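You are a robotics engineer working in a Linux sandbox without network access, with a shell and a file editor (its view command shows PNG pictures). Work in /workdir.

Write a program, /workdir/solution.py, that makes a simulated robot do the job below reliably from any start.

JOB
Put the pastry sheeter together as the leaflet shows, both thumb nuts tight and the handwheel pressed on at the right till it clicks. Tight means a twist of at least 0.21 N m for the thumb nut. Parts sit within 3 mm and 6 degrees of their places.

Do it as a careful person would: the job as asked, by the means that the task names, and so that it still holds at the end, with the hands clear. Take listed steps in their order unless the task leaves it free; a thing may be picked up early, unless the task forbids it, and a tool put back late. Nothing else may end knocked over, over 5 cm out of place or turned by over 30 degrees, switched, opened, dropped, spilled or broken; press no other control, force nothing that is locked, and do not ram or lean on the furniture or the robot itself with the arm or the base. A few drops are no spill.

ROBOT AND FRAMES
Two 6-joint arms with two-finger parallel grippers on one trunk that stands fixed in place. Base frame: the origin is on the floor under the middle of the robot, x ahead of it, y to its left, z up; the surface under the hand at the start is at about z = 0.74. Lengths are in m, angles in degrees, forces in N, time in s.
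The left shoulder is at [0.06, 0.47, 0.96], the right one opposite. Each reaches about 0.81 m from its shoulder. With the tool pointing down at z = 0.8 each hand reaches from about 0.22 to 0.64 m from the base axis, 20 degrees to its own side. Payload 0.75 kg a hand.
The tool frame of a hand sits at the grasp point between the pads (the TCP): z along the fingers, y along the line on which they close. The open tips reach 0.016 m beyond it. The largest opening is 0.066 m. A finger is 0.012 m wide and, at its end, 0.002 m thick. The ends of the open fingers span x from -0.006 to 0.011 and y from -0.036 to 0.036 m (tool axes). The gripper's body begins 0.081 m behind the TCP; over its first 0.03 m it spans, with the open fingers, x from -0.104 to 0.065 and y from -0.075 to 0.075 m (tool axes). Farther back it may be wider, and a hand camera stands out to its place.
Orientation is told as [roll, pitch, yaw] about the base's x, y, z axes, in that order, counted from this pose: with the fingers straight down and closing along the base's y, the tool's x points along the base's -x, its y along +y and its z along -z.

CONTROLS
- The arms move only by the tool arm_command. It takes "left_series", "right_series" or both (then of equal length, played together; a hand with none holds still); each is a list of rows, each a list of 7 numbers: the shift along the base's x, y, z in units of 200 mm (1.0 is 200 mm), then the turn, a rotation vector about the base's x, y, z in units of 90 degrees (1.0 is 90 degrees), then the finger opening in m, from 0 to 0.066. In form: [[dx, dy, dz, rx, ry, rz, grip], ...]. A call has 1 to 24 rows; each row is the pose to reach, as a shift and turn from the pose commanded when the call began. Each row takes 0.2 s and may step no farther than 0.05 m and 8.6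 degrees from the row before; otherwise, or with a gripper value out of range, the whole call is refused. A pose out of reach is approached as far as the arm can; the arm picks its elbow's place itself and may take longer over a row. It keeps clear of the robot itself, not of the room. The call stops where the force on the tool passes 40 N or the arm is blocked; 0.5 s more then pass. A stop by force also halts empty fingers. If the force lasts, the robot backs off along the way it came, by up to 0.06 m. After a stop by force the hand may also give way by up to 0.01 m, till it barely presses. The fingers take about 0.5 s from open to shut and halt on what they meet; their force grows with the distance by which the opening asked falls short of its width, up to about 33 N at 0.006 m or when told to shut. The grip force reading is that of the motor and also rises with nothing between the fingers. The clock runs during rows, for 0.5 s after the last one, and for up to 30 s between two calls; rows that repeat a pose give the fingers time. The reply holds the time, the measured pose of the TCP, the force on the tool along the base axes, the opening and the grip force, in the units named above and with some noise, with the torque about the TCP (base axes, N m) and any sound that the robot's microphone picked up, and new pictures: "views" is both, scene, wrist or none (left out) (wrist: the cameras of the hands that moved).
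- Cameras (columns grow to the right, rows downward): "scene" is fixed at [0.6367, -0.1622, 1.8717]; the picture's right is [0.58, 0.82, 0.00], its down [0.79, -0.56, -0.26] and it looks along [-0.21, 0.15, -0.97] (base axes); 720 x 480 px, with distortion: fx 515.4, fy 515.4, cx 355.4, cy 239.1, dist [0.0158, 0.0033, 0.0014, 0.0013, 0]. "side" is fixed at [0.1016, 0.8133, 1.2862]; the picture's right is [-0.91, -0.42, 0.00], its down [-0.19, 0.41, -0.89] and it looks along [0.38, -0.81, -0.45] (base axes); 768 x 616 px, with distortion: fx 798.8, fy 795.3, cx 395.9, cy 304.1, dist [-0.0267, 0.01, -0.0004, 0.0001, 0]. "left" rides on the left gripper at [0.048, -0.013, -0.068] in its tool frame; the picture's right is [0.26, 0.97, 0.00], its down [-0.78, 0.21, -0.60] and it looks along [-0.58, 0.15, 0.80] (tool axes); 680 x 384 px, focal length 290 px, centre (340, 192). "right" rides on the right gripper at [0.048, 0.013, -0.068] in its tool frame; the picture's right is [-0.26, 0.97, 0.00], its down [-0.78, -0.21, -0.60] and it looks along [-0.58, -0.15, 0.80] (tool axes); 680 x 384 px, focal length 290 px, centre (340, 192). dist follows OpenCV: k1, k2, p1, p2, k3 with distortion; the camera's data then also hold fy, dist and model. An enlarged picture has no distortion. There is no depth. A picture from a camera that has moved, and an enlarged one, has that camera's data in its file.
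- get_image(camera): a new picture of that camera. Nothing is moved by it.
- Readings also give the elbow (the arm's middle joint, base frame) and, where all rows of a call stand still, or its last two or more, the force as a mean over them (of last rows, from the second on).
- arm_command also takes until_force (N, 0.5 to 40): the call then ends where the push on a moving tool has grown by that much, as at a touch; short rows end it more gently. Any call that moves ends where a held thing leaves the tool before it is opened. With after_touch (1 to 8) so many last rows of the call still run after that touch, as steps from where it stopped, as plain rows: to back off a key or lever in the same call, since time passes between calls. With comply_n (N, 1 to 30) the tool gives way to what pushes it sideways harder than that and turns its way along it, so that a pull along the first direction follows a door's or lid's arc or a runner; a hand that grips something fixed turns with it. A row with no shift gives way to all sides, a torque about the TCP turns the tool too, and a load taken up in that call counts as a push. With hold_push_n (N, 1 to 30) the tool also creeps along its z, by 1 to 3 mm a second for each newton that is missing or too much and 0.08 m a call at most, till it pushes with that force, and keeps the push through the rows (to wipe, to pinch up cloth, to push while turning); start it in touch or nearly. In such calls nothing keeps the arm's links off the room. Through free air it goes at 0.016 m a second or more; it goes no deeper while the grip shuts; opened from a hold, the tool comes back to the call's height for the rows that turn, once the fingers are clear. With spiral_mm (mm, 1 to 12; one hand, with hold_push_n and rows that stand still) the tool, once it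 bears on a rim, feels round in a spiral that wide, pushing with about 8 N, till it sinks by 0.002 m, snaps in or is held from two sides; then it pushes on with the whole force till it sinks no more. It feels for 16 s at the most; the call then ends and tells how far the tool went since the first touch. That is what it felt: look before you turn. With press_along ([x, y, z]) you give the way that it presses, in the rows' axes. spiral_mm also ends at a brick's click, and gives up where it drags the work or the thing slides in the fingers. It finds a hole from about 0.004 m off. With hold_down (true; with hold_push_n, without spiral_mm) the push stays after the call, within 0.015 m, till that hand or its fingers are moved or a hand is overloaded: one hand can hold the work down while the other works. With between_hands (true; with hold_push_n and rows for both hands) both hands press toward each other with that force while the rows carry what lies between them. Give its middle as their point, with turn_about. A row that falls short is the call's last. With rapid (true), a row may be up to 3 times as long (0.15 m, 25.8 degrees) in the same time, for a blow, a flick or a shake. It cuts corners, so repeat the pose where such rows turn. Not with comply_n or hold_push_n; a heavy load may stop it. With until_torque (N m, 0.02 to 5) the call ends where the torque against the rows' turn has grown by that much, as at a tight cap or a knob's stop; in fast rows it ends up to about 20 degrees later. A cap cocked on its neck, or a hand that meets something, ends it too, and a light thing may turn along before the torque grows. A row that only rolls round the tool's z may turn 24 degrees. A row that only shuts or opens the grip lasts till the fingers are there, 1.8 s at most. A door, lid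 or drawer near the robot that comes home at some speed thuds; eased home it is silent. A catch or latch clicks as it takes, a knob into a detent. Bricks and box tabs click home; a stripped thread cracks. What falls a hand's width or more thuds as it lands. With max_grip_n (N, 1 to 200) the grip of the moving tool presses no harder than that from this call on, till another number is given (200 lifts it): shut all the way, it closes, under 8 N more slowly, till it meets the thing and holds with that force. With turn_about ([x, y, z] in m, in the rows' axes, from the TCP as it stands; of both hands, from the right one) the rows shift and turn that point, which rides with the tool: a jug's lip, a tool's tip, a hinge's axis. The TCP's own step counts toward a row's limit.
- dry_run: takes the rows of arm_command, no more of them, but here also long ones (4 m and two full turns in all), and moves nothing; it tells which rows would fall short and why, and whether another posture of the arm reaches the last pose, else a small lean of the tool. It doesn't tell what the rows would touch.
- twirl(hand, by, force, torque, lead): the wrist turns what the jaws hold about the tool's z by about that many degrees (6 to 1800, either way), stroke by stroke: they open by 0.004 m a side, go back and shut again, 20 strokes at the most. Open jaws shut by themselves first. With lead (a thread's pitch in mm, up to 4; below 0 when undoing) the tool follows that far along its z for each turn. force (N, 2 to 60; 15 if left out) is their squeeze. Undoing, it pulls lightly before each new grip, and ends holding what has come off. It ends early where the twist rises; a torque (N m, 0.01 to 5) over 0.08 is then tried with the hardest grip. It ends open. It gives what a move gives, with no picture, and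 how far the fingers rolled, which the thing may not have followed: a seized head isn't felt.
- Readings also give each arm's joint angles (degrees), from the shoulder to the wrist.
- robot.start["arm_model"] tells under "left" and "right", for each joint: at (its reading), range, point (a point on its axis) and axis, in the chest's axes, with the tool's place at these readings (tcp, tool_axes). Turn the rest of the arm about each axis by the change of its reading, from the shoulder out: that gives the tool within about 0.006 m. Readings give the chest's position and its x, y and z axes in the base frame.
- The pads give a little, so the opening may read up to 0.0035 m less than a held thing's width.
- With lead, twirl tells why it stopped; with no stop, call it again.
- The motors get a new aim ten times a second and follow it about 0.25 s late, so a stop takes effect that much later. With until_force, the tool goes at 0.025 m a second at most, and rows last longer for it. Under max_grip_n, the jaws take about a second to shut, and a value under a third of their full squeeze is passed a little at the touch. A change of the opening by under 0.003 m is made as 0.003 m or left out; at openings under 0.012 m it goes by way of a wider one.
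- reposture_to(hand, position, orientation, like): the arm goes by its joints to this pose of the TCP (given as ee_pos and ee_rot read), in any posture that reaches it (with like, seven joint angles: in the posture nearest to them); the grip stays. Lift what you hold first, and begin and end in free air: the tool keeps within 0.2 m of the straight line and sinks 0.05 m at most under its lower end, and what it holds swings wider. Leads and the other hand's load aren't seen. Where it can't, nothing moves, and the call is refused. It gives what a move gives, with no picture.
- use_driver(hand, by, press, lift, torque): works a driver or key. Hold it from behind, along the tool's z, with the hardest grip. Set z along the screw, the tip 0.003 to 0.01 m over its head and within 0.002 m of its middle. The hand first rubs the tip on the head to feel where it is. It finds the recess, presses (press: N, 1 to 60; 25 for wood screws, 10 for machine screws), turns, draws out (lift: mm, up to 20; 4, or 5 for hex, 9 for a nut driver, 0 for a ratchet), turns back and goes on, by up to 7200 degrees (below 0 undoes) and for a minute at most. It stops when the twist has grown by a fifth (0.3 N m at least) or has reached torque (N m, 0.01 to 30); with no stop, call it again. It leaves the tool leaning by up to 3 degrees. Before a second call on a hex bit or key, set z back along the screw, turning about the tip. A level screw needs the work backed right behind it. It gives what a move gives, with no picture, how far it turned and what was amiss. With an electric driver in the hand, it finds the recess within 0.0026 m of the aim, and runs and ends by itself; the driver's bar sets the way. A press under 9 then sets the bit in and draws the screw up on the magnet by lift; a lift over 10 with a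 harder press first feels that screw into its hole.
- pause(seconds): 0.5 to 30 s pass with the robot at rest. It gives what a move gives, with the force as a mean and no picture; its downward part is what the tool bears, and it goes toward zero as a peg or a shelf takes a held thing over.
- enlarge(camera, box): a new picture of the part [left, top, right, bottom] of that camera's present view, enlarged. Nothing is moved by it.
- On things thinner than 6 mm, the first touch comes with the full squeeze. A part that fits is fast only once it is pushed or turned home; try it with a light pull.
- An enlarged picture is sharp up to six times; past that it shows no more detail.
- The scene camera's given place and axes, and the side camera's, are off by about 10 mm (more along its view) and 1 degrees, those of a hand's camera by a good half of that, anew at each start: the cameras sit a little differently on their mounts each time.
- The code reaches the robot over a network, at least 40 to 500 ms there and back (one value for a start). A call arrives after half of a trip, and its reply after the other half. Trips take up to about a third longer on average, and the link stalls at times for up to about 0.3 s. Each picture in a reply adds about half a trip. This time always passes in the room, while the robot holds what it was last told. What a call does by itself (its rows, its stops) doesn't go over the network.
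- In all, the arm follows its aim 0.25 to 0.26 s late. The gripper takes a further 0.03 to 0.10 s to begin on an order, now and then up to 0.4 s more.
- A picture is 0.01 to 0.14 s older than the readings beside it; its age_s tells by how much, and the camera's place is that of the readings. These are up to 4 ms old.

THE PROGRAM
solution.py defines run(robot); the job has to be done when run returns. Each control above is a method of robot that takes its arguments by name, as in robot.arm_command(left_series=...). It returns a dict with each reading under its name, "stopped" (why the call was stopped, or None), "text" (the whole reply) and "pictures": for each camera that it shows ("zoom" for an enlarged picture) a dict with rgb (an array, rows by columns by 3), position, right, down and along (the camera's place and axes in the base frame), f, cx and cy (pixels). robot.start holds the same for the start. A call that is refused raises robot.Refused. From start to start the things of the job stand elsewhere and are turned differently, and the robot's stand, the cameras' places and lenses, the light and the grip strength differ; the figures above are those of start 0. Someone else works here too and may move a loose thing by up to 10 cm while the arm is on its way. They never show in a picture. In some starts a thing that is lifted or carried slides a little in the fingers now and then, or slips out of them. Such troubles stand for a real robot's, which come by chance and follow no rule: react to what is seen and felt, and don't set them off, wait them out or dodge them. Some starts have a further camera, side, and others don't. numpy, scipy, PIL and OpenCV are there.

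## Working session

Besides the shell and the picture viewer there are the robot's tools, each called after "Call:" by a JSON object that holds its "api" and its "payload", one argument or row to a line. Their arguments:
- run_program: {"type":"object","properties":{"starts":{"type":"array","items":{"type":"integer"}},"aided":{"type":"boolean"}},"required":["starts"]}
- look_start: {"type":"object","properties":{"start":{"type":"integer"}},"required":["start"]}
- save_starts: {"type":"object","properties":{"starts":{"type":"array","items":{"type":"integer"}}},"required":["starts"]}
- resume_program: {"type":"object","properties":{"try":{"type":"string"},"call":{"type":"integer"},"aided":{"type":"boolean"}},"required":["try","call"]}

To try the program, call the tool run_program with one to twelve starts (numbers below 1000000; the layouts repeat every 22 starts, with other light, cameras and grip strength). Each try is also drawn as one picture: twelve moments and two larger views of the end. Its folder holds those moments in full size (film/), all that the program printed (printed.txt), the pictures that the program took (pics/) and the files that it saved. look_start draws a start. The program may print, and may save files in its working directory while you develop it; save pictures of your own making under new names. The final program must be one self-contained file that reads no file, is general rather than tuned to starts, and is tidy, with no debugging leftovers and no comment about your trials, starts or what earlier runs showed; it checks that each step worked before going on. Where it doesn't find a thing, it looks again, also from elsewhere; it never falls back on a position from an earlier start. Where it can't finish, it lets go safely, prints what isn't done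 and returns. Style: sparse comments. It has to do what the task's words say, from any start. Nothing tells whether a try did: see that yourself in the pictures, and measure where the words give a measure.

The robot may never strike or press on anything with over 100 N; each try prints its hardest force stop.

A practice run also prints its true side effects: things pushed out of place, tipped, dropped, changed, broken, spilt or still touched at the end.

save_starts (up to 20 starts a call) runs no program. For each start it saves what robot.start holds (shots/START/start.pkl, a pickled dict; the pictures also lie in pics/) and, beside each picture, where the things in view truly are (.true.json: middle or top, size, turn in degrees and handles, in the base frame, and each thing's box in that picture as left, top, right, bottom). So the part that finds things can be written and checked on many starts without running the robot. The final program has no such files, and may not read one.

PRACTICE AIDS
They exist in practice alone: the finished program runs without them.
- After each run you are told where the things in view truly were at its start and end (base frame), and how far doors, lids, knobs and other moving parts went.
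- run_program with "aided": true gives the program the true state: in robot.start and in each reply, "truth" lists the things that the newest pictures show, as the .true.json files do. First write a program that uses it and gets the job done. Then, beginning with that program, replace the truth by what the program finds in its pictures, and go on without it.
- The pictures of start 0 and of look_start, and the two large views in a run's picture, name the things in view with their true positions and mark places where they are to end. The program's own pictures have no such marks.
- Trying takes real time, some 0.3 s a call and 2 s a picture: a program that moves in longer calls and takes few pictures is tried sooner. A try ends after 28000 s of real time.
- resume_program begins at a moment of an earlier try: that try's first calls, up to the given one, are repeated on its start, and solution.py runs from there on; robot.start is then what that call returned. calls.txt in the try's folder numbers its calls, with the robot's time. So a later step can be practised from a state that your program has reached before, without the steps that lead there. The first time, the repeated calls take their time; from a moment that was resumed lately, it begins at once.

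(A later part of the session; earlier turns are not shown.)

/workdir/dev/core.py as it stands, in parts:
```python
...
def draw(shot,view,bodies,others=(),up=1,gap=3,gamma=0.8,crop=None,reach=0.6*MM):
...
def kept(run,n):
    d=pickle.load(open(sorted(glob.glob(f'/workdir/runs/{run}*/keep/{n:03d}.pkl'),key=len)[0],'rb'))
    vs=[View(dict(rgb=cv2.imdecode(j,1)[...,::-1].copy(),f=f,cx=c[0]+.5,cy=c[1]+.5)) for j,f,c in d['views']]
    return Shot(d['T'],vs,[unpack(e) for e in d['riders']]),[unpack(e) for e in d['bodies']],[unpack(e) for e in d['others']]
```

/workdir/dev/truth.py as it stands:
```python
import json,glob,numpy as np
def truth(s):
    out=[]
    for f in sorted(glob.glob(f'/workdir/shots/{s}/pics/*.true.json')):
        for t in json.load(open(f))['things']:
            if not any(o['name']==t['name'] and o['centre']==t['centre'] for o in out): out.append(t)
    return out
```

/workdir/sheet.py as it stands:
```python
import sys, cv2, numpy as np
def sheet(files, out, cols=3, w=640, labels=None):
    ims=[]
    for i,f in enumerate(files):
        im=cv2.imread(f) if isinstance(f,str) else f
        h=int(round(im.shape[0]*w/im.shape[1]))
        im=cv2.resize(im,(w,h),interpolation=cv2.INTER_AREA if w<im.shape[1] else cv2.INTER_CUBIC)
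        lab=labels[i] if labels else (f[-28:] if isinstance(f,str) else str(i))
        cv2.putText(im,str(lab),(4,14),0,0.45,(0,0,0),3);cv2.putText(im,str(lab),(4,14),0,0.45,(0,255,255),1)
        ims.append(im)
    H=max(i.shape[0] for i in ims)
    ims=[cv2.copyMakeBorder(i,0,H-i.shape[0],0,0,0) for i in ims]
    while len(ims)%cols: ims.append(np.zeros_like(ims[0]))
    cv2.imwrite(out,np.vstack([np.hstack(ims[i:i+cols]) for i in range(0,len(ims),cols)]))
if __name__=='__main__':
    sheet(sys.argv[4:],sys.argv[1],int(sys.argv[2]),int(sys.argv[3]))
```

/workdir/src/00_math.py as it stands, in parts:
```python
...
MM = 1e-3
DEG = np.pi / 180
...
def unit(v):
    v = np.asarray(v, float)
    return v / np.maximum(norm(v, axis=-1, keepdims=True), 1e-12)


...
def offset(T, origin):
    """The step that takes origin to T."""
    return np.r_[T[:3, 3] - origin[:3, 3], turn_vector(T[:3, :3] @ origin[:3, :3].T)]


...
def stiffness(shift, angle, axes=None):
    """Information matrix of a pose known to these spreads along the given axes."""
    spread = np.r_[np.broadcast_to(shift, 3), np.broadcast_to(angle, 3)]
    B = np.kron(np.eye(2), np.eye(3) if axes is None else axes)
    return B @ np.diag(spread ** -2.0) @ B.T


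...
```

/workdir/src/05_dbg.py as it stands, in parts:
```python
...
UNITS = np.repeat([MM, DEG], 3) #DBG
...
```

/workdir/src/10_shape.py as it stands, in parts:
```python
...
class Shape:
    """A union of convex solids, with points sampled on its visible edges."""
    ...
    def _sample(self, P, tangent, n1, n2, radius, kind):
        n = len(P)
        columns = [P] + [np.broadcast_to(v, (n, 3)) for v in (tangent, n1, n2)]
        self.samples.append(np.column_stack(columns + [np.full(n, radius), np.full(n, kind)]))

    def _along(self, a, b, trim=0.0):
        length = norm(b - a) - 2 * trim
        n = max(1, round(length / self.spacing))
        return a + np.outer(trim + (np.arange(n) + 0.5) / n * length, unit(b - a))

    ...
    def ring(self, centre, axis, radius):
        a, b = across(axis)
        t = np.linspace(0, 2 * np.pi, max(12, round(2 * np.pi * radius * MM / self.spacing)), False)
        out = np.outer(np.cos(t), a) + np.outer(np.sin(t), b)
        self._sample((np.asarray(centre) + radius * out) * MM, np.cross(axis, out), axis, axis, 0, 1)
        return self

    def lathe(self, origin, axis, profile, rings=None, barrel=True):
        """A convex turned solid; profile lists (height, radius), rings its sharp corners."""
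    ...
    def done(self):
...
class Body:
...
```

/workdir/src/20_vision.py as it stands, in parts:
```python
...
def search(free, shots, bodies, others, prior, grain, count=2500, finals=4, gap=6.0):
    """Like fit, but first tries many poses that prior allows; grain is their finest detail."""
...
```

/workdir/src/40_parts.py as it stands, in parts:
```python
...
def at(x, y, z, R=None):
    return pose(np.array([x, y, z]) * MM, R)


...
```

```bash
cd /workdir; cat src/10_shape.py src/20_vision.py
```

```text
# ---------------------------------------------------------------- shapes

class Shape:
    """A union of convex solids, with points sampled on its visible edges."""

    def __init__(self, spacing=0.7, rough=0.2):
        self.spacing, self.rough = spacing * MM, rough * MM
        self.planes, self.corners, self.samples = [], [], []

    def solid(self, points):
        points = np.asarray(points, float) * MM
        hull = ConvexHull(points)
        planes = hull.equations
        _, first = np.unique(np.round(planes, 4) + 0.0, axis=0, return_index=True)
        self.planes.append(planes[first])
        self.corners.append(points[hull.vertices])
        return hull

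    def _sample(self, P, tangent, n1, n2, radius, kind):
        n = len(P)
        columns = [P] + [np.broadcast_to(v, (n, 3)) for v in (tangent, n1, n2)]
        self.samples.append(np.column_stack(columns + [np.full(n, radius), np.full(n, kind)]))

    def _along(self, a, b, trim=0.0):
        length = norm(b - a) - 2 * trim
        n = max(1, round(length / self.spacing))
        return a + np.outer(trim + (np.arange(n) + 0.5) / n * length, unit(b - a))

    def hull(self, points, bevel=0.0):
        hull = self.solid(points)
        normals = hull.equations[:, :3]
        for i, (face, others) in enumerate(zip(hull.simplices, hull.neighbors)):
            for k, j in enumerate(others):
                if j > i and normals[i] @ normals[j] < 0.97:
                    a, b = hull.points[np.delete(face, k)]
                    if norm(b - a) > (2 * bevel + 0.5) * MM:
                        self._sample(self._along(a, b, bevel * MM), unit(b - a),
                                     normals[i], normals[j], bevel * MM, 0)
        return self

    def box(self, x, y, z, bevel=0.0):
        return self.hull(list(itertools.product(x, y, z)), bevel)

    def prism(self, axis, ends, outline):
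        return self.hull([np.insert(np.array(p, float), axis, e) for p in outline for e in ends])

    def ring(self, centre, axis, radius):
        a, b = across(axis)
        t = np.linspace(0, 2 * np.pi, max(12, round(2 * np.pi * radius * MM / self.spacing)), False)
        out = np.outer(np.cos(t), a) + np.outer(np.sin(t), b)
        self._sample((np.asarray(centre) + radius * out) * MM, np.cross(axis, out), axis, axis, 0, 1)
        return self

    def lathe(self, origin, axis, profile, rings=None, barrel=True):
        """A convex turned solid; profile lists (height, radius), rings its sharp corners."""
        a, b = across(axis)
        t = np.arange(12) * np.pi / 6
        out = np.outer(np.cos(t), a) + np.outer(np.sin(t), b)
        centres = [np.asarray(origin) + h * axis for h, _ in profile]
        self.solid(np.vstack([c + r * out for c, (_, r) in zip(centres, profile)]))
        for i in range(len(profile)) if rings is None else rings:
            self.ring(centres[i], axis, profile[i][1])
        for i in range(len(profile) - 1):
            if barrel and profile[i][1] == profile[i + 1][1]:
                self._sample(self._along(centres[i] * MM, centres[i + 1] * MM), axis, a, b,
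                             profile[i][1] * MM, 2)
        return self

    def done(self):
        most = max(len(p) for p in self.planes)
        self.faces = np.array([np.vstack([p] + [p[:1]] * (most - len(p))) for p in self.planes])
        self.low = np.array([c.min(0) for c in self.corners])
        self.high = np.array([c.max(0) for c in self.corners])
        self.vertices = np.vstack(self.corners)
        self.centre = (self.low.min(0) + self.high.max(0)) / 2
        self.radius = norm(self.vertices - self.centre, axis=1).max()
        self.edges = np.zeros((0, 14))
        if self.samples:
            edges = np.vstack(self.samples)
            self.edges = edges[(edges[:, 13] > 0) | self._creased(edges)]
        self.rank = np.arange(len(self.edges)) * 0.618034 % 1
        return self

    def _creased(self, edges):
        """False for seams, where solids meet flush, and for buried edges."""
        P, a = edges[:, :3], edges[:, 6:9]
        b = np.cross(edges[:, 3:6], a)
        inside = sum(self.distance(P + 0.15 * MM * (np.cos(t) * a + np.sin(t) * b)) < 0
                     for t in (np.arange(16) + 0.5) * np.pi / 8)
        return (inside != 8) & (inside < 15)

    def distance(self, P):
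        """Signed distance of points from the shape, a little short near its corners."""
        best = np.full(len(P), 1.0)
        for planes in self.planes:
            best = np.minimum(best, (P @ planes[:, :3].T + planes[:, 3]).max(1))
        return best

    def hides(self, eye, P, margin):
        """Which points the shape, grown by margin, covers as seen from eye."""
        hidden = np.zeros(len(P), bool)
        rays = P - eye
        length = norm(rays, axis=1)
        centres, radii = (self.low + self.high) / 2 - eye, norm(self.high - self.low, axis=1) / 2
        ahead = (rays / length[:, None]) @ centres.T
        miss = (centres ** 2).sum(1) - ahead ** 2
        point, solid = np.nonzero((miss < (radii + 2 * abs(margin)) ** 2)
                                  & (ahead - radii < length[:, None]))
        if len(point):
            faces = self.faces[solid]
            slope = np.einsum('nkj,nj->nk', faces[..., :3], rays[point])
            slope[np.abs(slope) < 1e-12] = 1e-12
            t = -(faces[..., :3] @ eye + faces[..., 3] - margin) / slope
            enter = np.where(slope < 0, t, 0).max(1)
            leave = np.where(slope > 0, t, 1).min(1)
            hidden[point[(enter < leave) & (enter < 1 - 2.5 * max(margin, 0) / length[point])]] = True
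        return hidden

    def outline(self, eye, share=1.0):
        """Edge points as they appear from eye: place, direction, and a point to test for cover."""
        e = self.edges[self.rank < share] if share < 1 else self.edges
        sharp = e[e[:, 13] == 0]
        P, t, n1, n2, r = sharp[:, :3], sharp[:, 3:6], sharp[:, 6:9], sharp[:, 9:12], sharp[:, 12:13]
        sight = unit(eye - P)
        f1, f2 = (n1 * sight).sum(1), (n2 * sight).sum(1)
        ridge = (n1 + n2) / (1 + (n1 * n2).sum(1))[:, None]
        side = unit(np.cross(t, sight))
        side *= np.sign((side * ridge).sum(1))[:, None]
        seen = P + r * (np.where((f1 * f2 < 0)[:, None], side, unit(ridge)) - ridge)
        front = np.maximum(f1, f2) > 0
        rings, barrels = e[e[:, 13] == 1], e[e[:, 13] == 2]
        side = unit(np.cross(barrels[:, 3:6], eye - barrels[:, :3])) * barrels[:, 12:13]
        rest = [rings[:, :3], barrels[:, :3] + side, barrels[:, :3] - side]
        return (np.vstack([seen[front]] + rest),
                np.vstack([t[front], rings[:, 3:6], barrels[:, 3:6], barrels[:, 3:6]]),
                np.vstack([P[front]] + rest))


class Body:
    def __init__(self, shape, T, name='', margin=0.7 * MM):
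        self.shape, self.T, self.name, self.margin = shape, T, name, margin
        self.relief = None

    @property
    def centre(self):
        return apply(self.T, self.shape.centre)

    def hides(self, eye, P, margin=None):
        back = inv(self.T)
        return self.shape.hides(apply(back, eye), apply(back, P), self.margin if margin is None else margin)

    def distance(self, P):
        return self.shape.distance(apply(inv(self.T), P))


# ---------------------------------------------------------------- pictures and edge fitting

class View:
    """One picture as a pinhole image."""

    def __init__(self, picture):
        self.rgb, self.f = picture['rgb'], float(picture['f'])
        self.c = np.array([picture['cx'], picture['cy']], float)
        self.size = np.array(self.rgb.shape[1::-1])
        if picture.get('dist') is not None:
            lens = np.array([[self.f, 0, self.c[0]], [0, picture['fy'], self.c[1]], [0, 0, 1]])
            ideal = np.array([[self.f, 0, self.c[0]], [0, self.f, self.c[1]], [0, 0, 1]])
            self.rgb = cv2.undistort(self.rgb, lens, np.asarray(picture['dist'], float), None, ideal)
        self.c -= 0.5
        self._levels, self._closeness = [], {}

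    def level(self, k):
        if not self._levels:
            lifted = (self.rgb.astype(np.float32) + 12) ** 0.55 * 12
            self._levels = [cv2.GaussianBlur(lifted, (0, 0), 0.7)]
        while len(self._levels) <= k:
            self._levels.append(cv2.pyrDown(self._levels[-1]))
        return self._levels[k]

    def project(self, C):
        return C[..., :2] / np.maximum(C[..., 2:], 1e-4) * self.f + self.c

    def rays(self, uv):
        uv = np.asarray(uv, float)
        return np.concatenate([(uv - self.c) / self.f, np.ones(uv.shape[:-1] + (1,))], -1)

    def contains(self, uv, border=3):
        return ((uv > border) & (uv < self.size - 1 - border)).all(-1)

    def closeness(self, k):
        """For eight directions, how near each pixel of pyramid level k is to such an edge."""
        if k not in self._closeness:
            image = self.level(k)
            gx, gy = (cv2.Sobel(image, cv2.CV_32F, *d, scale=0.125) for d in ((1, 0), (0, 1)))
            xx, yy, xy = (gx * gx).sum(2), (gy * gy).sum(2), (gx * gy).sum(2)
            angle, size = 0.5 * np.arctan2(2 * xy, xx - yy), np.sqrt(xx + yy)
            dx, dy = ((size * trig(angle) * 50).astype(np.int16) for trig in (np.cos, np.sin))
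            floor = max(2.2, 2.8 * np.median(size)) * 50
            edge = cv2.Canny(dx, dy, floor, 1.6 * floor, L2gradient=True) > 0
            maps = []
            for b in range(8):
                along = edge & (np.abs((angle - b * np.pi / 8 + np.pi / 2) % np.pi - np.pi / 2) < 0.33)
                gap = cv2.distanceTransform((~along).astype(np.uint8), cv2.DIST_L2, 3)
                maps.append(np.pad(1 / (1 + (np.minimum(gap, 50) / 1.8) ** 2), 1, constant_values=0.15))
            self._closeness[k] = np.array(maps, np.float32)
        return self._closeness[k]

    def agreement(self, uv, tangent, k):
        """Mean closeness to image edges over the last axis of points with these directions."""
        maps = self.closeness(k)
        b = np.round(np.arctan2(-tangent[..., 0], tangent[..., 1]) * 8 / np.pi).astype(int) % 8
        at = np.clip(uv / 2 ** k + 1.5, 0, np.array(maps.shape[:0:-1]) - 1).astype(int)
        return maps[b, at[..., 1], at[..., 0]].mean(-1)

    def edges_near(self, uv, normal, reach):
        """The strongest edges across each point: offsets in pixels and weights from 0 to 1."""
        k = int(np.clip(np.ceil(np.log2(max(np.median(reach), 1) / 9)), 0, 4))
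        scale = 2.0 ** k
        half = int(np.clip(np.ceil(reach.max() / scale), 3, 16)) + 2
        out = np.arange(-half, half + 1)
        tangent = normal[:, ::-1] * [-1, 1]
        at = (uv[:, None, None] / scale + out[None, :, None, None] * normal[:, None, None]
              + np.array([-2.6, -1.3, 0, 1.3, 2.6])[None, None, :, None] * tangent[:, None, None])
        patch = cv2.remap(self.level(k), at.reshape(len(uv), -1, 2).astype(np.float32), None,
                          cv2.INTER_LINEAR, borderMode=cv2.BORDER_REPLICATE).reshape(len(uv), -1, 5, 3)
        middle = patch.mean(2)
        cross = ((middle[:, 2:] - middle[:, :-2]) ** 2).sum(2) / 4
        lengthwise = ((patch[:, 1:-1, 3:].sum(2) - patch[:, 1:-1, :2].sum(2)) ** 2).sum(2) / 61
        s = np.sqrt(cross)
        a, b, c = s[:, :-2], s[:, 1:-1], s[:, 2:]
        power = np.maximum(cross - 4 * lengthwise - 1.0, 0)[:, 1:-1]
        place = (out[2:-2] + 0.5 * (a - c) / np.minimum(a - 2 * b + c, -1e-6)) * scale
        weight = np.where((b > a) & (b >= c) & (np.abs(place) <= reach[:, None] + scale),
                          power / (power + 9) * (1 + 0.25 * np.log1p(power / 100)) / 1.5, 0)
        best = np.argsort(-weight, 1)[:, :4]
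        return np.take_along_axis(np.clip(place, -1e3, 1e3), best, 1), np.take_along_axis(weight, best, 1)


class Shot:
    """Pictures taken from one camera pose T, with whatever rides along with the camera."""

    def __init__(self, T, views=(), riders=()):
        self.T, self.views, self.riders = T, list(views), list(riders)

    def covers(self):
        return [Body(b.shape, self.T @ b.T, b.name, b.margin) for b in self.riders]

    def visible(self, view, body, others, gap=6.0):
        """Points on the body's edges that this view shows, about gap pixels apart."""
        eye, back = self.T[:3, 3], inv(self.T)
        local = apply(inv(body.T), eye)
        near = max(norm(local - body.shape.centre) - 0.6 * body.shape.radius, 0.06)
        P, t, probe = body.shape.outline(local, body.shape.spacing * view.f / near / gap)
        C = apply(back @ body.T, P)
        uv = view.project(C)
        keep = (C[:, 2] > 0.02) & view.contains(uv)
        for other in self.views:
            if other.f > 1.4 * view.f:
                keep &= ~other.contains(other.project(C), 12)
        t = t @ body.T[:3, :3].T
        P = apply(body.T, P)
        keep &= np.abs((unit(P - eye) * t).sum(1)) < 0.97
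        P, t, probe = P[keep], t[keep], probe[keep]
        keep = ~body.shape.hides(local, probe, -0.06 * MM)
        P, t = P[keep], t[keep]
        for other in list(others) + self.covers():
            if other is not body and len(P):
                keep = ~other.hides(eye, P)
                P, t = P[keep], t[keep]
        return P, t


class Matches:
    """Model points of one view and body with the image edges found beside them."""

    def __init__(self, shot, view, body, P, t, reach):
        self.shot, self.view, self.body = shot, view, body
        self.local = apply(inv(body.T), P)
        back = inv(shot.T)
        C = apply(back, P)
        self.uv = view.project(C)
        tangent = unit(view.project(apply(back, P + 1e-4 * t)) - self.uv)
        self.normal = tangent[:, ::-1] * [1, -1]
        self.pixel = C[:, 2] / view.f
        self.reach = np.maximum(max(reach, 3 * body.shape.rough) / self.pixel, 2.5)
        self.found, self.weight = view.edges_near(self.uv, self.normal, self.reach)

    def residuals(self):
        """World points, offsets to the found edges, and pixels per metre of point motion."""
        P = apply(self.body.T, self.local)
        C = apply(inv(self.shot.T), P)
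        shift = ((self.view.project(C) - self.uv) * self.normal).sum(1)
        g = np.column_stack([self.normal, -(self.normal * C[:, :2]).sum(1) / C[:, 2]])
        return P, self.found - shift[:, None], g @ self.shot.T[:3, :3].T * (self.view.f / C[:, 2:])

    def support(self):
        _, r, _ = self.residuals()
        spread = np.hypot(0.9, self.body.shape.rough / self.pixel)[:, None]
        return (np.minimum(self.weight * 1.7, 1) * np.exp(-0.5 * (r / spread) ** 2)).max(1)


def match(shots, bodies, others, reach, gap=6.0):
    found = []
    for shot in shots:
        for view in shot.views:
            for body in bodies:
                P, t = shot.visible(view, body, others, gap)
                if len(P):
                    found.append(Matches(shot, view, body, P, t, reach))
    return found


class Fit:
    """Quality of a pose: the share of edge points confirmed, their number and the pose's information."""

    def __init__(self, T, matches, information):
        support = np.concatenate([m.support() for m in matches] + [np.zeros(0)])
        self.T, self.count, self.information = T, len(support), information
        self.score = support.sum() / (len(support) + 10)


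def fit(free, shots, bodies, others, reach, prior, centre=None, gap=6.0):
    """Moves free, a shot or a body, until the bodies' edges lie on those in the pictures.

    reach is how far off they may be at first; prior ties the pose to centre."""
    centre = free.T.copy() if centre is None else centre
    sign = -1 if isinstance(free, Shot) else 1
    reaches = [reach]
    while reaches[-1] > 0.7 * MM:
        reaches.append(max(reaches[-1] / 2.2, 0.6 * MM))
    matches, H = [], prior
    for reach in reaches:
        matches = match(shots, bodies, others, reach, gap if reach < 2 * MM else 1.6 * gap)
        for tight in (0.55, 0.45, 0.35, 0.3, 0.25):
            H, b = prior.copy(), prior @ offset(centre, free.T)
            for m in matches:
                P, r, g = m.residuals()
                spread = np.maximum(m.reach * tight, 0.8)[:, None]
                w = m.weight * np.exp(-0.5 * (r / spread) ** 2)
                w /= w.sum(1, keepdims=True) + 0.12
                w /= 2 + (0.25 * MM / m.pixel[:, None]) ** 2 + 0.3 * spread ** 2
                J = sign * np.hstack([g, np.cross(P - free.T[:3, 3], g)])
                H += J.T @ (J * w.sum(1)[:, None])
                b += J.T @ (w * r).sum(1)
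            free.T = moved(free.T, 1.2 * np.linalg.solve(H, b))
    return Fit(free.T.copy(), matches, H)


def scatter(information, count):
    """Pose steps spread over what the information allows, the first of them zero."""
    steps = np.random.default_rng(1).normal(size=(count, 6))
    steps[0] = 0
    return steps @ np.linalg.cholesky(np.linalg.inv(information)).T


def search(free, shots, bodies, others, prior, grain, count=2500, finals=4, gap=6.0):
    """Like fit, but first tries many poses that prior allows; grain is their finest detail."""
    centre, steps = free.T.copy(), scatter(prior, count)
    sign = -1 if isinstance(free, Shot) else 1
    seen = []
    for shot in shots:
        for view in shot.views:
            parts = [shot.visible(view, body, others, 1.3 * gap) for body in bodies]
            P, t = (np.vstack([p[i] for p in parts]) for i in (0, 1))
            if len(P) > 8:
                some = np.linspace(0, len(P) - 1, min(len(P), 220)).astype(int)
                seen.append((view, inv(shot.T), P[some], t[some], len(P)))

    def rate(steps, grain):
        R = Rotation.from_rotvec(sign * steps[:, 3:]).as_matrix()
        total = np.zeros(len(steps))
        for view, back, P, t, weight in seen:
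            M = back[:3, :3] @ R
            C = (P - centre[:3, 3]) @ M.transpose(0, 2, 1) \
                + apply(back, centre[:3, 3] + sign * steps[:, :3])[:, None]
            uv = view.project(C)
            k = int(np.clip(np.round(np.log2(grain * view.f / max(np.median(C[0, :, 2]), 0.02) / 2)), 0, 3))
            total += weight * view.agreement(uv, view.project(C[0] + 1e-4 * t @ M[0].T) - uv[0], k)
        return total / max(sum(s[-1] for s in seen), 1) - 0.002 * ((steps @ prior) * steps).sum(1)

    seeds = steps[np.argsort(-rate(steps, 2 * grain))[:3 * finals + 2]]
    for shrink in (0.35, 0.15):
        near = seeds[:, None] + steps[None, :count // 12] * shrink
        rates = rate(near.reshape(-1, 6), grain).reshape(len(seeds), -1)
        seeds = near[np.arange(len(seeds)), rates.argmax(1)]
    fits = []
    for step in [steps[0], *seeds[np.argsort(-rates.max(1))[:finals]]]:
        free.T = moved(centre, step)
        fits.append(fit(free, shots, bodies, others, 1.5 * grain, prior, centre, gap))
    best = max(fits, key=lambda f: f.score)
    free.T = best.T.copy()
    return best


def camera_pose(picture):
    axes = np.column_stack([picture[k] for k in ('right', 'down', 'along')])
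    u, _, vt = np.linalg.svd(axes)
    return pose(picture['position'], u @ vt)
```

```bash
cd /workdir; cat dev/show.py; cat dev/core.py; OMP_NUM_THREADS=1 python dev/show.py 2 680 025_start19:56:1 025_start19:58:1 025_start9:49:1 025_start9:58:1
```

```text
# show.py cols width run:n[:view[:crop]] ...
from core import *
ims=[];lab=[]
for a in sys.argv[3:]:
    r=a.split(':'); sh,b,o=kept(r[0],int(r[1])); v=sh.views[int(r[2]) if len(r)>2 and r[2] else -1]
    ims.append(draw(sh,v,b,o+b,crop=int(r[3]) if len(r)>3 else None,gap=7,up=1.5)); lab.append(a)
sheet(ims,'/workdir/v/a.png',int(sys.argv[1]),int(sys.argv[2]),lab)
import glob,sys,pickle,time,json
sys.path.insert(0,'/workdir'); sys.path.insert(0,'/workdir/dev')
for _f in sorted(glob.glob('/workdir/src/*.py')):
    exec(compile(open(_f).read(),_f,'exec'))
from sheet import sheet
np.set_printoptions(suppress=True,precision=2,linewidth=170)
def load(run,name='log.pkl'): return pickle.load(open(f'/workdir/runs/{run}/{name}','rb'))
def draw(shot,view,bodies,others=(),up=1,gap=3,gamma=0.8,crop=None,reach=0.6*MM):
    im=(255*(view.rgb[...,::-1]/255.)**gamma).astype(np.uint8)
    im=cv2.resize(im,None,fx=up,fy=up,interpolation=cv2.INTER_CUBIC)
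    one=Shot(shot.T,[view],shot.riders); allp=[]
    for b in bodies:
        P,t=one.visible(view,b,others,gap)
        if not len(P): continue
        m=Matches(one,view,b,P,t,reach); s=m.support(); allp.append(m.uv)
        for (u,v),q in zip((m.uv+0.5)*up-0.5,s):
            cv2.circle(im,(int(round(u*16)),int(round(v*16))),int(8*up**.5),(0,255,0) if q>0.4 else (255,0,255),-1,cv2.LINE_AA,4)
    if crop is not None and allp:
        p=np.vstack(allp)*up; lo=np.maximum(p.min(0)-crop,0).astype(int); hi=(p.max(0)+crop).astype(int)
        im=im[lo[1]:hi[1],lo[0]:hi[0]]
    return im
from truth import truth
def start(s): return pickle.load(open(f'/workdir/shots/{s}/start.pkl','rb'))
def true_world(things):
    g=[t for t in things if t['name']=='finger guard'][0]; R=turn(Z*(g['yaw']+90)*DEG)
    return pose(np.r_[g['centre'][:2],0.755]+R@X*0.170,R)
_K={}
def kinds():
    if not _K: _K.update(make_kinds())
    return _K
def unpack(e):
    name,T,margin,corners=e
    if corners is not None:
        s=Shape()
        for c in corners: s.solid(c/MM)
        return Body(s.done(),T,name,margin)
    if name in kinds(): return Part(kinds()[name],T)
    return {'frame':FRAME,'mat':MAT,'holders':HOLDERS,'leaflet':LEAFLET}[name]
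def kept(run,n):
    d=pickle.load(open(sorted(glob.glob(f'/workdir/runs/{run}*/keep/{n:03d}.pkl'),key=len)[0],'rb'))
    vs=[View(dict(rgb=cv2.imdecode(j,1)[...,::-1].copy(),f=f,cx=c[0]+.5,cy=c[1]+.5)) for j,f,c in d['views']]
    return Shot(d['T'],vs,[unpack(e) for e in d['riders']]),[unpack(e) for e in d['bodies']],[unpack(e) for e in d['others']]
```

View /workdir/v/a.png

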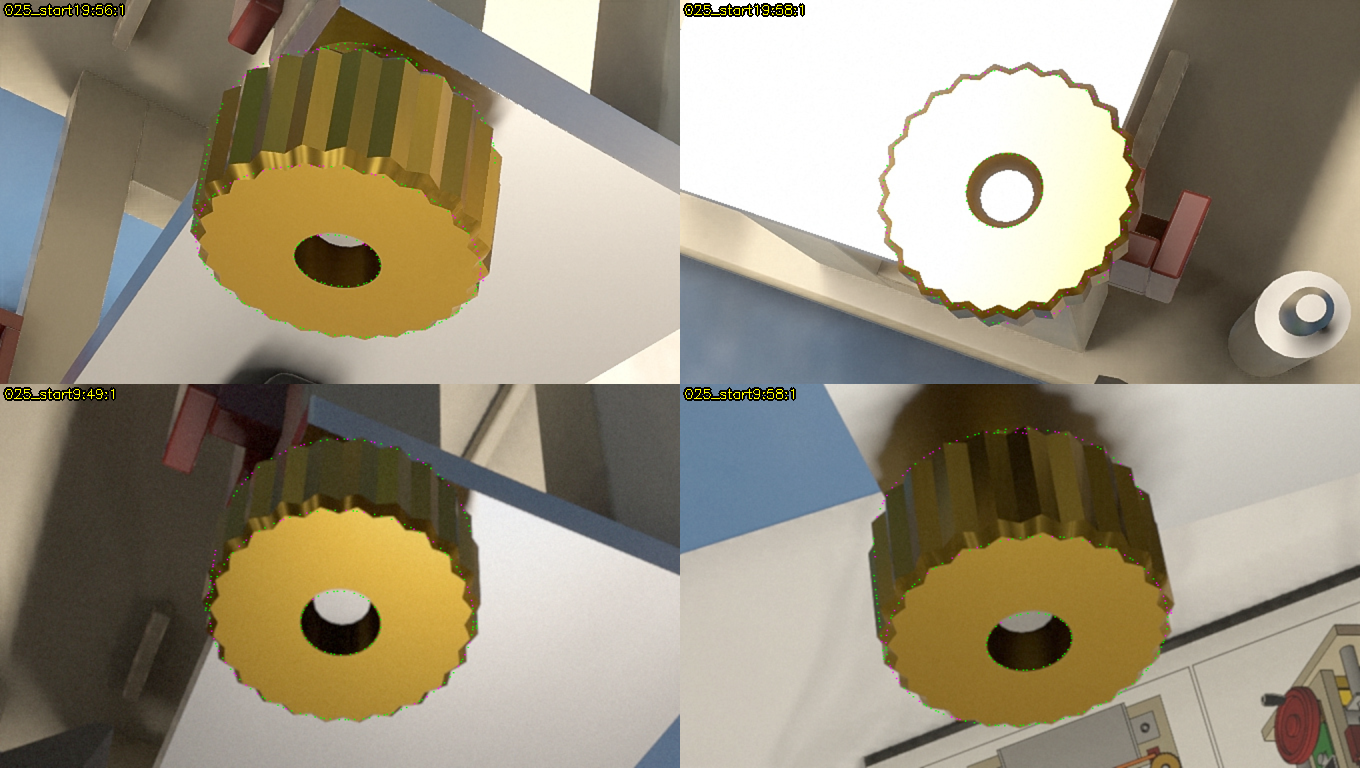

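```bash
cd /workdir; cat > dev/t_nut.py <<'EOF'
from core import *
shots=[('025_start19',56,0),('025_start19',58,0),('025_start19',64,0),('025_start19',70,0),('025_start9',49,0),('025_start9',58,1)]
seats=[at(-21,85,140.8),at(21,-85,140.8)]
data=[(kept(r,n),seats[k]) for r,n,k in shots]
def shape(r1,r2,rh,top=18,rough=0.45):
    s = Shape(0.35, rough).lathe((0, 0, 0), Z, [(0, 8), (6, 8)])
    s.lathe((0, 0, 0), Z, [(6, r1), (6.6, r2), (top-0.6, r2), (top, r1)], rings=[0, 3])
    return s.ring((0, 0, top), Z, rh).ring((0, 0, 0), Z, 4.8).done()
for p in [(13.9,14.4,4.25),(14.15,14.7,4.3),(14.15,14.9,4.35),(14.3,14.9,4.35),(14.3,14.9,4.4),(14.4,14.9,4.4),(14.2,14.8,4.45)]:
    sh=shape(*p); out=[]
    for (shot,b,o),home in data:
        part=Body(sh,home.copy())
        prior = stiffness(np.array([1,1,3])*MM,2*DEG)
        l=search(part,[shot],[part],o,prior,0.7*MM,600,2,4)
        out.append(np.r_[offset(part.T,home)[:5]/UNITS[:5],l.score])
    print(p); print(np.array(out))
EOF
cd dev; OMP_NUM_THREADS=1 python t_nut.py
```

```text
(13.9, 14.4, 4.25)
[[-0.88  2.02  1.48  1.59  1.13  0.66]
 [-0.3   0.71  2.85  1.57  1.11  0.59]
 [-0.85  1.14  2.82  2.09  2.57  0.59]
 [-0.92  0.7   1.96  1.86  3.12  0.59]
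 [-0.45  1.59  1.62  2.44  1.06  0.63]
 [-1.77  0.17  1.2  -0.07  2.5   0.62]]
(14.15, 14.7, 4.3)
[[-0.4   1.23  0.74  2.13  0.7   0.66]
 [ 0.3   0.42  0.67  1.74  0.06  0.59]
 [-0.34  0.78  0.28  2.9   2.16  0.6 ]
 [-0.4   0.4   0.04  2.31  2.96  0.61]
 [-0.04  0.57  0.08  2.74  1.12  0.63]
 [-0.56 -0.03  0.12  0.01  2.67  0.61]]
(14.15, 14.9, 4.35)
[[-0.43  1.28  0.77  2.12  0.82  0.68]
 [-0.09 -0.01  0.37  0.47  1.44  0.6 ]
 [ 0.18  0.17 -1.4   1.92  1.18  0.64]
 [ 0.24 -0.6  -1.51  0.22  2.11  0.61]
 [ 0.15 -0.08 -0.62  2.17  0.94  0.64]
 [-0.55  0.04  0.12  0.12  2.65  0.65]]
(14.3, 14.9, 4.35)
[[-0.3   0.86  0.41  2.22  1.04  0.65]
 [ 0.27  0.26 -1.32  1.9   1.06  0.61]
 [-0.11  0.06 -2.    2.27  2.37  0.61]
 [ 0.38 -0.21 -2.01  1.98  1.93  0.6 ]
 [ 0.09 -0.04 -0.84  2.84  1.46  0.63]
 [ 0.17 -0.1  -0.52  0.2   2.75  0.61]]
(14.3, 14.9, 4.4)
[[-0.34  0.85  0.42  2.19  1.27  0.65]
 [-0.25  0.19 -1.48  1.83  2.93  0.61]
 [-0.37  0.2  -0.53  1.12  2.19  0.61]
 [ 0.39 -0.23 -2.13  2.    1.92  0.6 ]
 [ 0.17 -0.1  -0.92  2.77  1.36  0.64]
 [ 0.16 -0.1  -0.53  0.13  2.8   0.62]]
(14.4, 14.9, 4.4)
[[-0.02  0.4   0.04  2.43  0.78  0.66]
 [-0.32 -0.1  -0.29  0.04  2.17  0.6 ]
 [ 0.18  0.03 -2.91  2.68  1.78  0.59]
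 [ 0.25 -0.27 -2.22  1.55  2.35  0.6 ]
 [ 0.16 -0.19 -1.16  3.18  1.41  0.63]
 [ 0.07 -0.11 -0.54  0.18  3.16  0.62]]
(14.2, 14.8, 4.45)
[[-0.44  1.13  0.65  2.16  1.12  0.65]
 [ 0.06  0.38 -0.72  2.13  1.45  0.59]
 [-0.31  0.48 -0.32  1.95  2.06  0.59]
 [-0.19 -0.13 -1.1   1.35  2.98  0.6 ]
 [ 0.26 -0.03 -0.76  2.63  0.76  0.64]
 [-0.34 -0.01 -0.09  0.22  2.76  0.63]]
```

```bash
cd /workdir; cat > dev/t_nut.py <<'EOF'
from core import *
shots=[('025_start19',56,0),('025_start19',58,0),('025_start19',64,0),('025_start19',70,0),('025_start9',49,0),('025_start9',58,1)]
seats=[at(-21,85,140.8),at(21,-85,140.8)]
data=[(kept(r,n),seats[k]) for r,n,k in shots]
def shape(tip,root,rh,zl,bev,n=24):
    s = Shape(0.35, 0.25).lathe((0, 0, 0), Z, [(0, 8), (6, 8)])
    s.lathe((0, 0, 0), Z, [(zl, root), (zl+0.6, tip+bev-0.1), (17.4, tip+bev-0.1), (18, root)], rings=[])
    t=np.arange(2*n+1)*np.pi/n
    for z,e in ((zl,bev*0.6),(18,0)):
        r=np.where(np.arange(2*n+1)%2,root,tip)+e
        P=np.column_stack([r*np.cos(t),r*np.sin(t),np.full(2*n+1,z)])*MM
        for a,b in zip(P,P[1:]): s._sample(s._along(a,b),unit(b-a),Z,Z,0,1)
    return s.ring((0, 0, 18), Z, rh).ring((0, 0, 0), Z, 4.8).done()
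for p in [(14.5,13.5,4.3,6,.5),(14.6,13.6,4.3,6,.4),(14.7,13.7,4.3,6,.3),(14.7,13.7,4.35,6.3,.3),(14.6,13.8,4.35,6.3,.4)]:
    sh=shape(*p); out=[];ims=[]
    for (shot,b,o),home in data:
        part=Body(sh,home.copy())
        prior = stiffness(np.array([1,1,3])*MM,np.array([2,2,7])*DEG)
        l=search(part,[shot],[part],o,prior,0.4*MM,1500,6,4)
        out.append(np.r_[offset(part.T,home)/UNITS,l.score])
        ims.append(draw(shot,shot.views[-1],[part],o,crop=20,gap=5,up=1.5))
    print(p); print(np.array(out))
sheet(ims,'/workdir/v/a.png',3,480,['']*6)
EOF
cd dev; OMP_NUM_THREADS=1 python t_nut.py
```

```text
(14.5, 13.5, 4.3, 6, 0.5)
[[ 0.12 -0.32 -0.12  0.85  0.83 -3.93  0.7 ]
 [ 0.19 -0.03 -2.43  1.74  1.6  -3.72  0.86]
 [ 0.09  0.06 -1.98  2.08  1.3   1.45  0.84]
 [ 0.28 -0.22 -1.65  1.46  1.84 -3.05  0.86]
 [ 0.18 -0.63 -0.93  1.09  0.83  1.3   0.77]
 [ 1.01 -0.31 -0.91 -0.23  1.29 -6.41  0.75]]
(14.6, 13.6, 4.3, 6, 0.4)
[[ 0.2  -0.39 -0.24  1.08  0.88 -3.75  0.67]
 [ 1.47 -1.32 -4.74 -1.28 -1.64 -3.75  0.84]
 [ 0.27 -0.11 -3.1   2.31  1.28  1.56  0.81]
 [ 0.32 -0.34 -2.31  1.58  2.24 -3.13  0.81]
 [ 0.32 -0.8  -1.3   1.41  0.74  1.45  0.76]
 [ 1.17 -0.3  -1.11 -0.11  1.55 -6.45  0.72]]
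(14.7, 13.7, 4.3, 6, 0.3)
[[ 0.43 -0.34 -0.33  1.48  0.59 -3.27  0.63]
 [-0.08  0.15  3.86 -0.77 -0.64 -3.66  0.84]
 [-0.15  0.36  3.22 -1.36 -0.6   1.44  0.81]
 [ 0.26  0.05  1.89 -0.91 -1.43 -2.96  0.8 ]
 [ 0.45 -0.98 -1.7   1.76  0.72  1.56  0.72]
 [ 1.42 -0.31 -1.37  0.07  1.69 -6.41  0.69]]
(14.7, 13.7, 4.35, 6.3, 0.3)
[[-0.27  0.51  0.32  1.59  1.25 -4.08  0.64]
 [ 0.13 -0.24 -4.61  2.01  2.8  -3.7   0.84]
 [-0.1   0.42  3.23 -1.16 -0.77  1.47  0.82]
 [ 0.19  0.11  1.97 -0.77 -1.26 -2.95  0.81]
 [ 0.08 -0.54 -1.2   2.03  1.33  1.11  0.7 ]
 [ 0.38 -0.15 -0.62  0.    2.23 -6.52  0.66]]
(14.6, 13.8, 4.35, 6.3, 0.4)
[[-0.15  0.27  0.14  1.54  1.28 -4.14  0.65]
 [-0.03  0.12  3.74 -0.84 -0.73 -3.71  0.88]
 [-0.09  0.37  3.11 -1.26 -0.72  1.44  0.86]
 [ 0.2   0.13  2.03 -0.75 -1.34 -2.9   0.84]
 [ 0.16 -0.52 -1.22  2.14  1.13  1.23  0.73]
 [ 0.49 -0.14 -0.69  0.13  2.18 -6.62  0.68]]
```

```bash
cd /workdir; grep -E "  stroke [0-9]" runs/025_start9/log.txt | awk '{for(i=1;i<=NF;i++) if($i=="tw") printf "%s/%s ", $(i+1), $(i+3)} END{print ""}'; echo; grep -E "  stroke [0-9]" runs/025_start19/log.txt | head -90 | awk '{for(i=1;i<=NF;i++) if($i=="tw") printf "%s/%s ", $(i+1), $(i+3)} END{print ""}'; grep -E "  stroke [0-9]" runs/025_start9/log.txt | sed -n '1p;10p;20p;27,32p;40p' | cut -c1-150; sed -n 143,147p runs/025_start9/calls.txt | cut -c1-200; tail -2 runs/025_start9/calls.txt | cut -c1-100; cat dev/x_res.py dev/harness.py dev/x_go.py dev/x_par.py
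```

```text
0.08/28.4 0.04/27.7 0.09/28.4 0.06/27.7 0.06/28.4 0.03/27.7 0.10/28.4 0.07/27.7 0.11/28.4 0.05/27.7 0.11/28.4 0.09/27.7 0.05/28.4 0.04/27.7 0.07/28.4 0.11/27.7 0.08/28.4 0.07/27.7 0.10/28.4 0.03/27.7 0.08/28.4 0.05/27.7 0.07/28.4 0.06/27.8 0.03/28.3 0.08/27.7 0.09/28.3 0.09/27.8 0.15/28.2 0.19/28.3 0.21/28.3 0.16/28.3 0.22/28.3 0.21/28.4 0.24/28.4 0.23/28.4 0.24/28.4 0.25/28.4 0.24/28.4 0.27/28.4 0.16/27.9 0.14/28.2 0.14/27.9 0.11/28.2 0.10/28.1 0.08/28.3 0.14/27.9 0.08/28.2 0.11/27.8 0.17/28.3 0.17/27.8 0.12/28.3 0.13/27.7 0.11/28.3 0.10/27.8 0.15/28.3 0.13/27.8 0.13/28.3 0.13/27.7 0.15/28.4 0.18/27.7 0.12/28.3 0.14/27.7 0.12/28.4 0.14/27.7 0.13/28.4 0.09/27.7 0.11/28.4 0.28/28.3 0.27/28.3 0.29/28.3 0.28/28.4 0.31/28.4 0.26/28.4 0.28/28.4 0.27/28.4 0.34/28.4 0.37/28.4 0.32/28.4 0.35/28.4 

0.16/28.3 0.17/27.7 0.15/28.0 0.21/28.4 0.17/28.2 0.16/27.7 0.17/28.2 0.15/28.4 0.19/28.0 0.17/27.8 0.17/28.3 0.21/28.2 0.19/27.7 0.19/28.0 0.16/28.4 0.13/28.2 0.19/27.7 0.18/28.0 0.12/28.4 0.17/28.2 0.18/27.7 0.12/28.0 0.19/28.4 0.17/28.1 0.15/27.7 0.16/28.2 0.15/28.4 0.18/27.8 0.19/27.8 0.18/28.4 0.13/28.2 0.29/28.3 0.52/28.2 0.59/28.3 0.57/28.3 0.52/28.2 0.55/28.2 0.69/28.1 0.69/28.1 0.67/28.2 0.62/27.8 0.59/28.1 0.68/28.1 0.69/28.1 0.54/28.3 0.55/28.3 0.58/28.3 0.56/28.3 0.57/28.3 0.60/28.2 0.54/28.3 0.58/28.2 0.66/28.2 0.62/28.2 0.68/28.1 0.62/28.2 0.63/28.1 0.56/28.1 0.60/28.0 0.61/28.1 0.70/28.1 0.66/28.1 0.67/28.1 0.69/28.0 0.64/28.1 0.62/28.0 0.63/28.0 0.66/28.0 0.63/28.0 0.70/28.0 0.65/28.0 0.63/27.8 0.68/28.0 0.72/27.8 0.70/27.8 0.58/28.0 0.61/27.8 0.67/28.0 0.65/27.8 0.70/27.8 0.62/27.8 0.62/27.8 0.63/27.8 0.67/28.0 0.33/28.3 0.28/28.3 0.30/28.3 0.26/28.3 0.28/28.3 0.31/28.3 
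[ 332 c144 k47]   stroke 0 h 7.7 tw 0.08 op 28.4 [-0.46  0.78 -0.8   0.09  0.01  0.02] [-8.7   6.83 -2.32]
[ 439 c153 k47]   stroke 9 h 5.4 tw 0.05 op 27.7 [-0.32  0.06 -0.85  0.09  0.    0.1 ] [-8.79  7.14  0.48]
[ 559 c163 k47]   stroke 19 h 2.8 tw 0.03 op 27.7 [-0.35 -0.64 -1.59 -0.12  0.09 -0.07] [-8.23  6.3  -2.12]
[ 645 c170 k47]   stroke 26 h 0.9 tw 0.09 op 28.3 [-0.33 -0.43 -2.19  0.19 -0.06 -0.23] [-9.49  7.18 -0.63]
[ 658 c171 k47]   stroke 27 h 0.7 tw 0.09 op 27.8 [-0.37 -0.35 -1.96 -0.01 -0.09 -0.04] [-9.15  7.86 -0.02]
[ 670 c172 k47]   stroke 28 h 0.4 tw 0.15 op 28.2 [-0.15 -1.16 -2.18 -0.27  0.33  0.52] [-10.86   7.56  -1.33]
[ 681 c173 k47]   stroke 29 h 0.2 tw 0.19 op 28.3 [-0.41  0.03 -1.01 -0.36  0.13  0.65] [-9.14  6.36 -0.23]
[ 692 c174 k47]   stroke 30 h -0.1 tw 0.21 op 28.3 [-0.11 -1.36 -1.3  -0.08  0.32  0.84] [-9.76  5.89 -0.83]
[ 704 c175 k47]   stroke 31 h -0.4 tw 0.16 op 28.3 [-0.13 -1.28 -1.69 -0.15  0.04  0.7 ] [-9.42  6.57  0.07]
[ 798 c183 k47]   stroke 39 h -2.4 tw 0.27 op 28.4 [-0.25  0.35 -1.57 -0.07  0.14  0.87] [-8.19  7.1   0.58]
143 266.5 s arm_command
144 272.1 s arm_command
145 278.0 s arm_command
146 283.9 s arm_command
147 289.7 s arm_command
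343 958.5 s get_image
344 959.0 s enlarge
@harness
def run(robot):
    job = restore(robot, RUN, CALL)
    try: job.assemble(WHICH)
    except Halt: checkpoint(job)
import traceback
class Rec:
    def __init__(self, robot):
        self.__dict__.update(r=robot, start=robot.start, Refused=robot.Refused, calls=0, last=robot.start)
    def __getattr__(self, name):
        f = getattr(self.r, name)
        def call(**k):
            self.calls += 1
            out = f(**k)
            if 'time' in out and 'left_ee_pos' in out: self.last = out
            if 'ound' in out.get('text', '') or out.get('stopped'):
                log('   !', name, out.get('stopped'), [l for l in out.get('text', '').split('\n') if 'ound' in l])
            return out
        return call
def harness(body):
    def run(robot):
        cv2.setNumThreads(1)
        robot = Rec(robot); DEV.update(on=True, robot=robot)
        try: body(robot)
        except Exception:
            log(traceback.format_exc()); print(traceback.format_exc()[-500:])
        import resource; log('END cpu', round(time.process_time()), 'rss', resource.getrusage(0).ru_maxrss>>10)
    return run
ARM_STATE = ('q', 'aim', 'grip', 'sag', 'band', 'unsure', 'fix', 'width', 'opening')
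def slim(start):
    s = {k: v for k, v in start.items() if k != 'pictures'}
    s['pictures'] = {n: {k: v for k, v in p.items() if k != 'rgb'} for n, p in start['pictures'].items()}
    return s
def save_state(job):
    r = DEV['robot']
    d = dict(start=slim(r.start), scene=job.scene, calls=r.calls,
             parts=[(p.name, p.T, job.seats.index(p.seat) if p.seat else None) for p in job.parts],
             arms=[dict({k: getattr(a, k) for k in ARM_STATE}, adrift=a.adrift, base0=a.model.base0, x=a.model.x, cov=a.model.covariance,
                        sightings=a.model.sightings, load=a.load and (a.load.name, a.load.T)) for a in job.arms])
    pickle.dump(d, open(f'ck_{r.calls}.pkl', 'wb')); log('checkpoint', r.calls)
def restore(robot, run, call):
    import glob
    d = pickle.load(open(sorted(glob.glob(f'/workdir/runs/{run}*/ck_{call}.pkl'), key=len)[0], 'rb'))
    robot.start, robot.calls = d['start'], d['calls']
    job = Job(robot); job.scene = d['scene']; job.arms = []
    for name, T, seat in d['parts']:
        p = Part(job.kinds[name], T); p.seat = None if seat is None else job.seats[seat]; job.parts.append(p)
    for side, s in zip(('left', 'right'), d['arms']):
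        a = Arm(robot, side, s['base0']); job.arms.append(a)
        for k in ARM_STATE: setattr(a, k, s[k])
        a.model._use(s['x']); a.model.covariance, a.model.sightings = s['cov'], s['sightings']
        a.adrift = s.get('adrift', False); job.trunk = Body(TRUNK, a.model.base, 'trunk')
        a.load = s['load'] and Part(job.kinds[s['load'][0]], s['load'][1])
    return job
@harness
def run(robot):
    job = Job(robot)
    job.set_up()
    job.hunt(job.overview(), 'scene', job.kinds.values())
    checkpoint(job)
    try: job.assemble(WHICH)
    except Halt: checkpoint(job)
START=int(os.getcwd().split('start')[-1]) if 'start' in os.getcwd() else 0
WHICH={7:[1,2,3,15], 13:[1,2,3,15]}.get(START,[12,13,14]); STOP_AT=('handwheel',)
```

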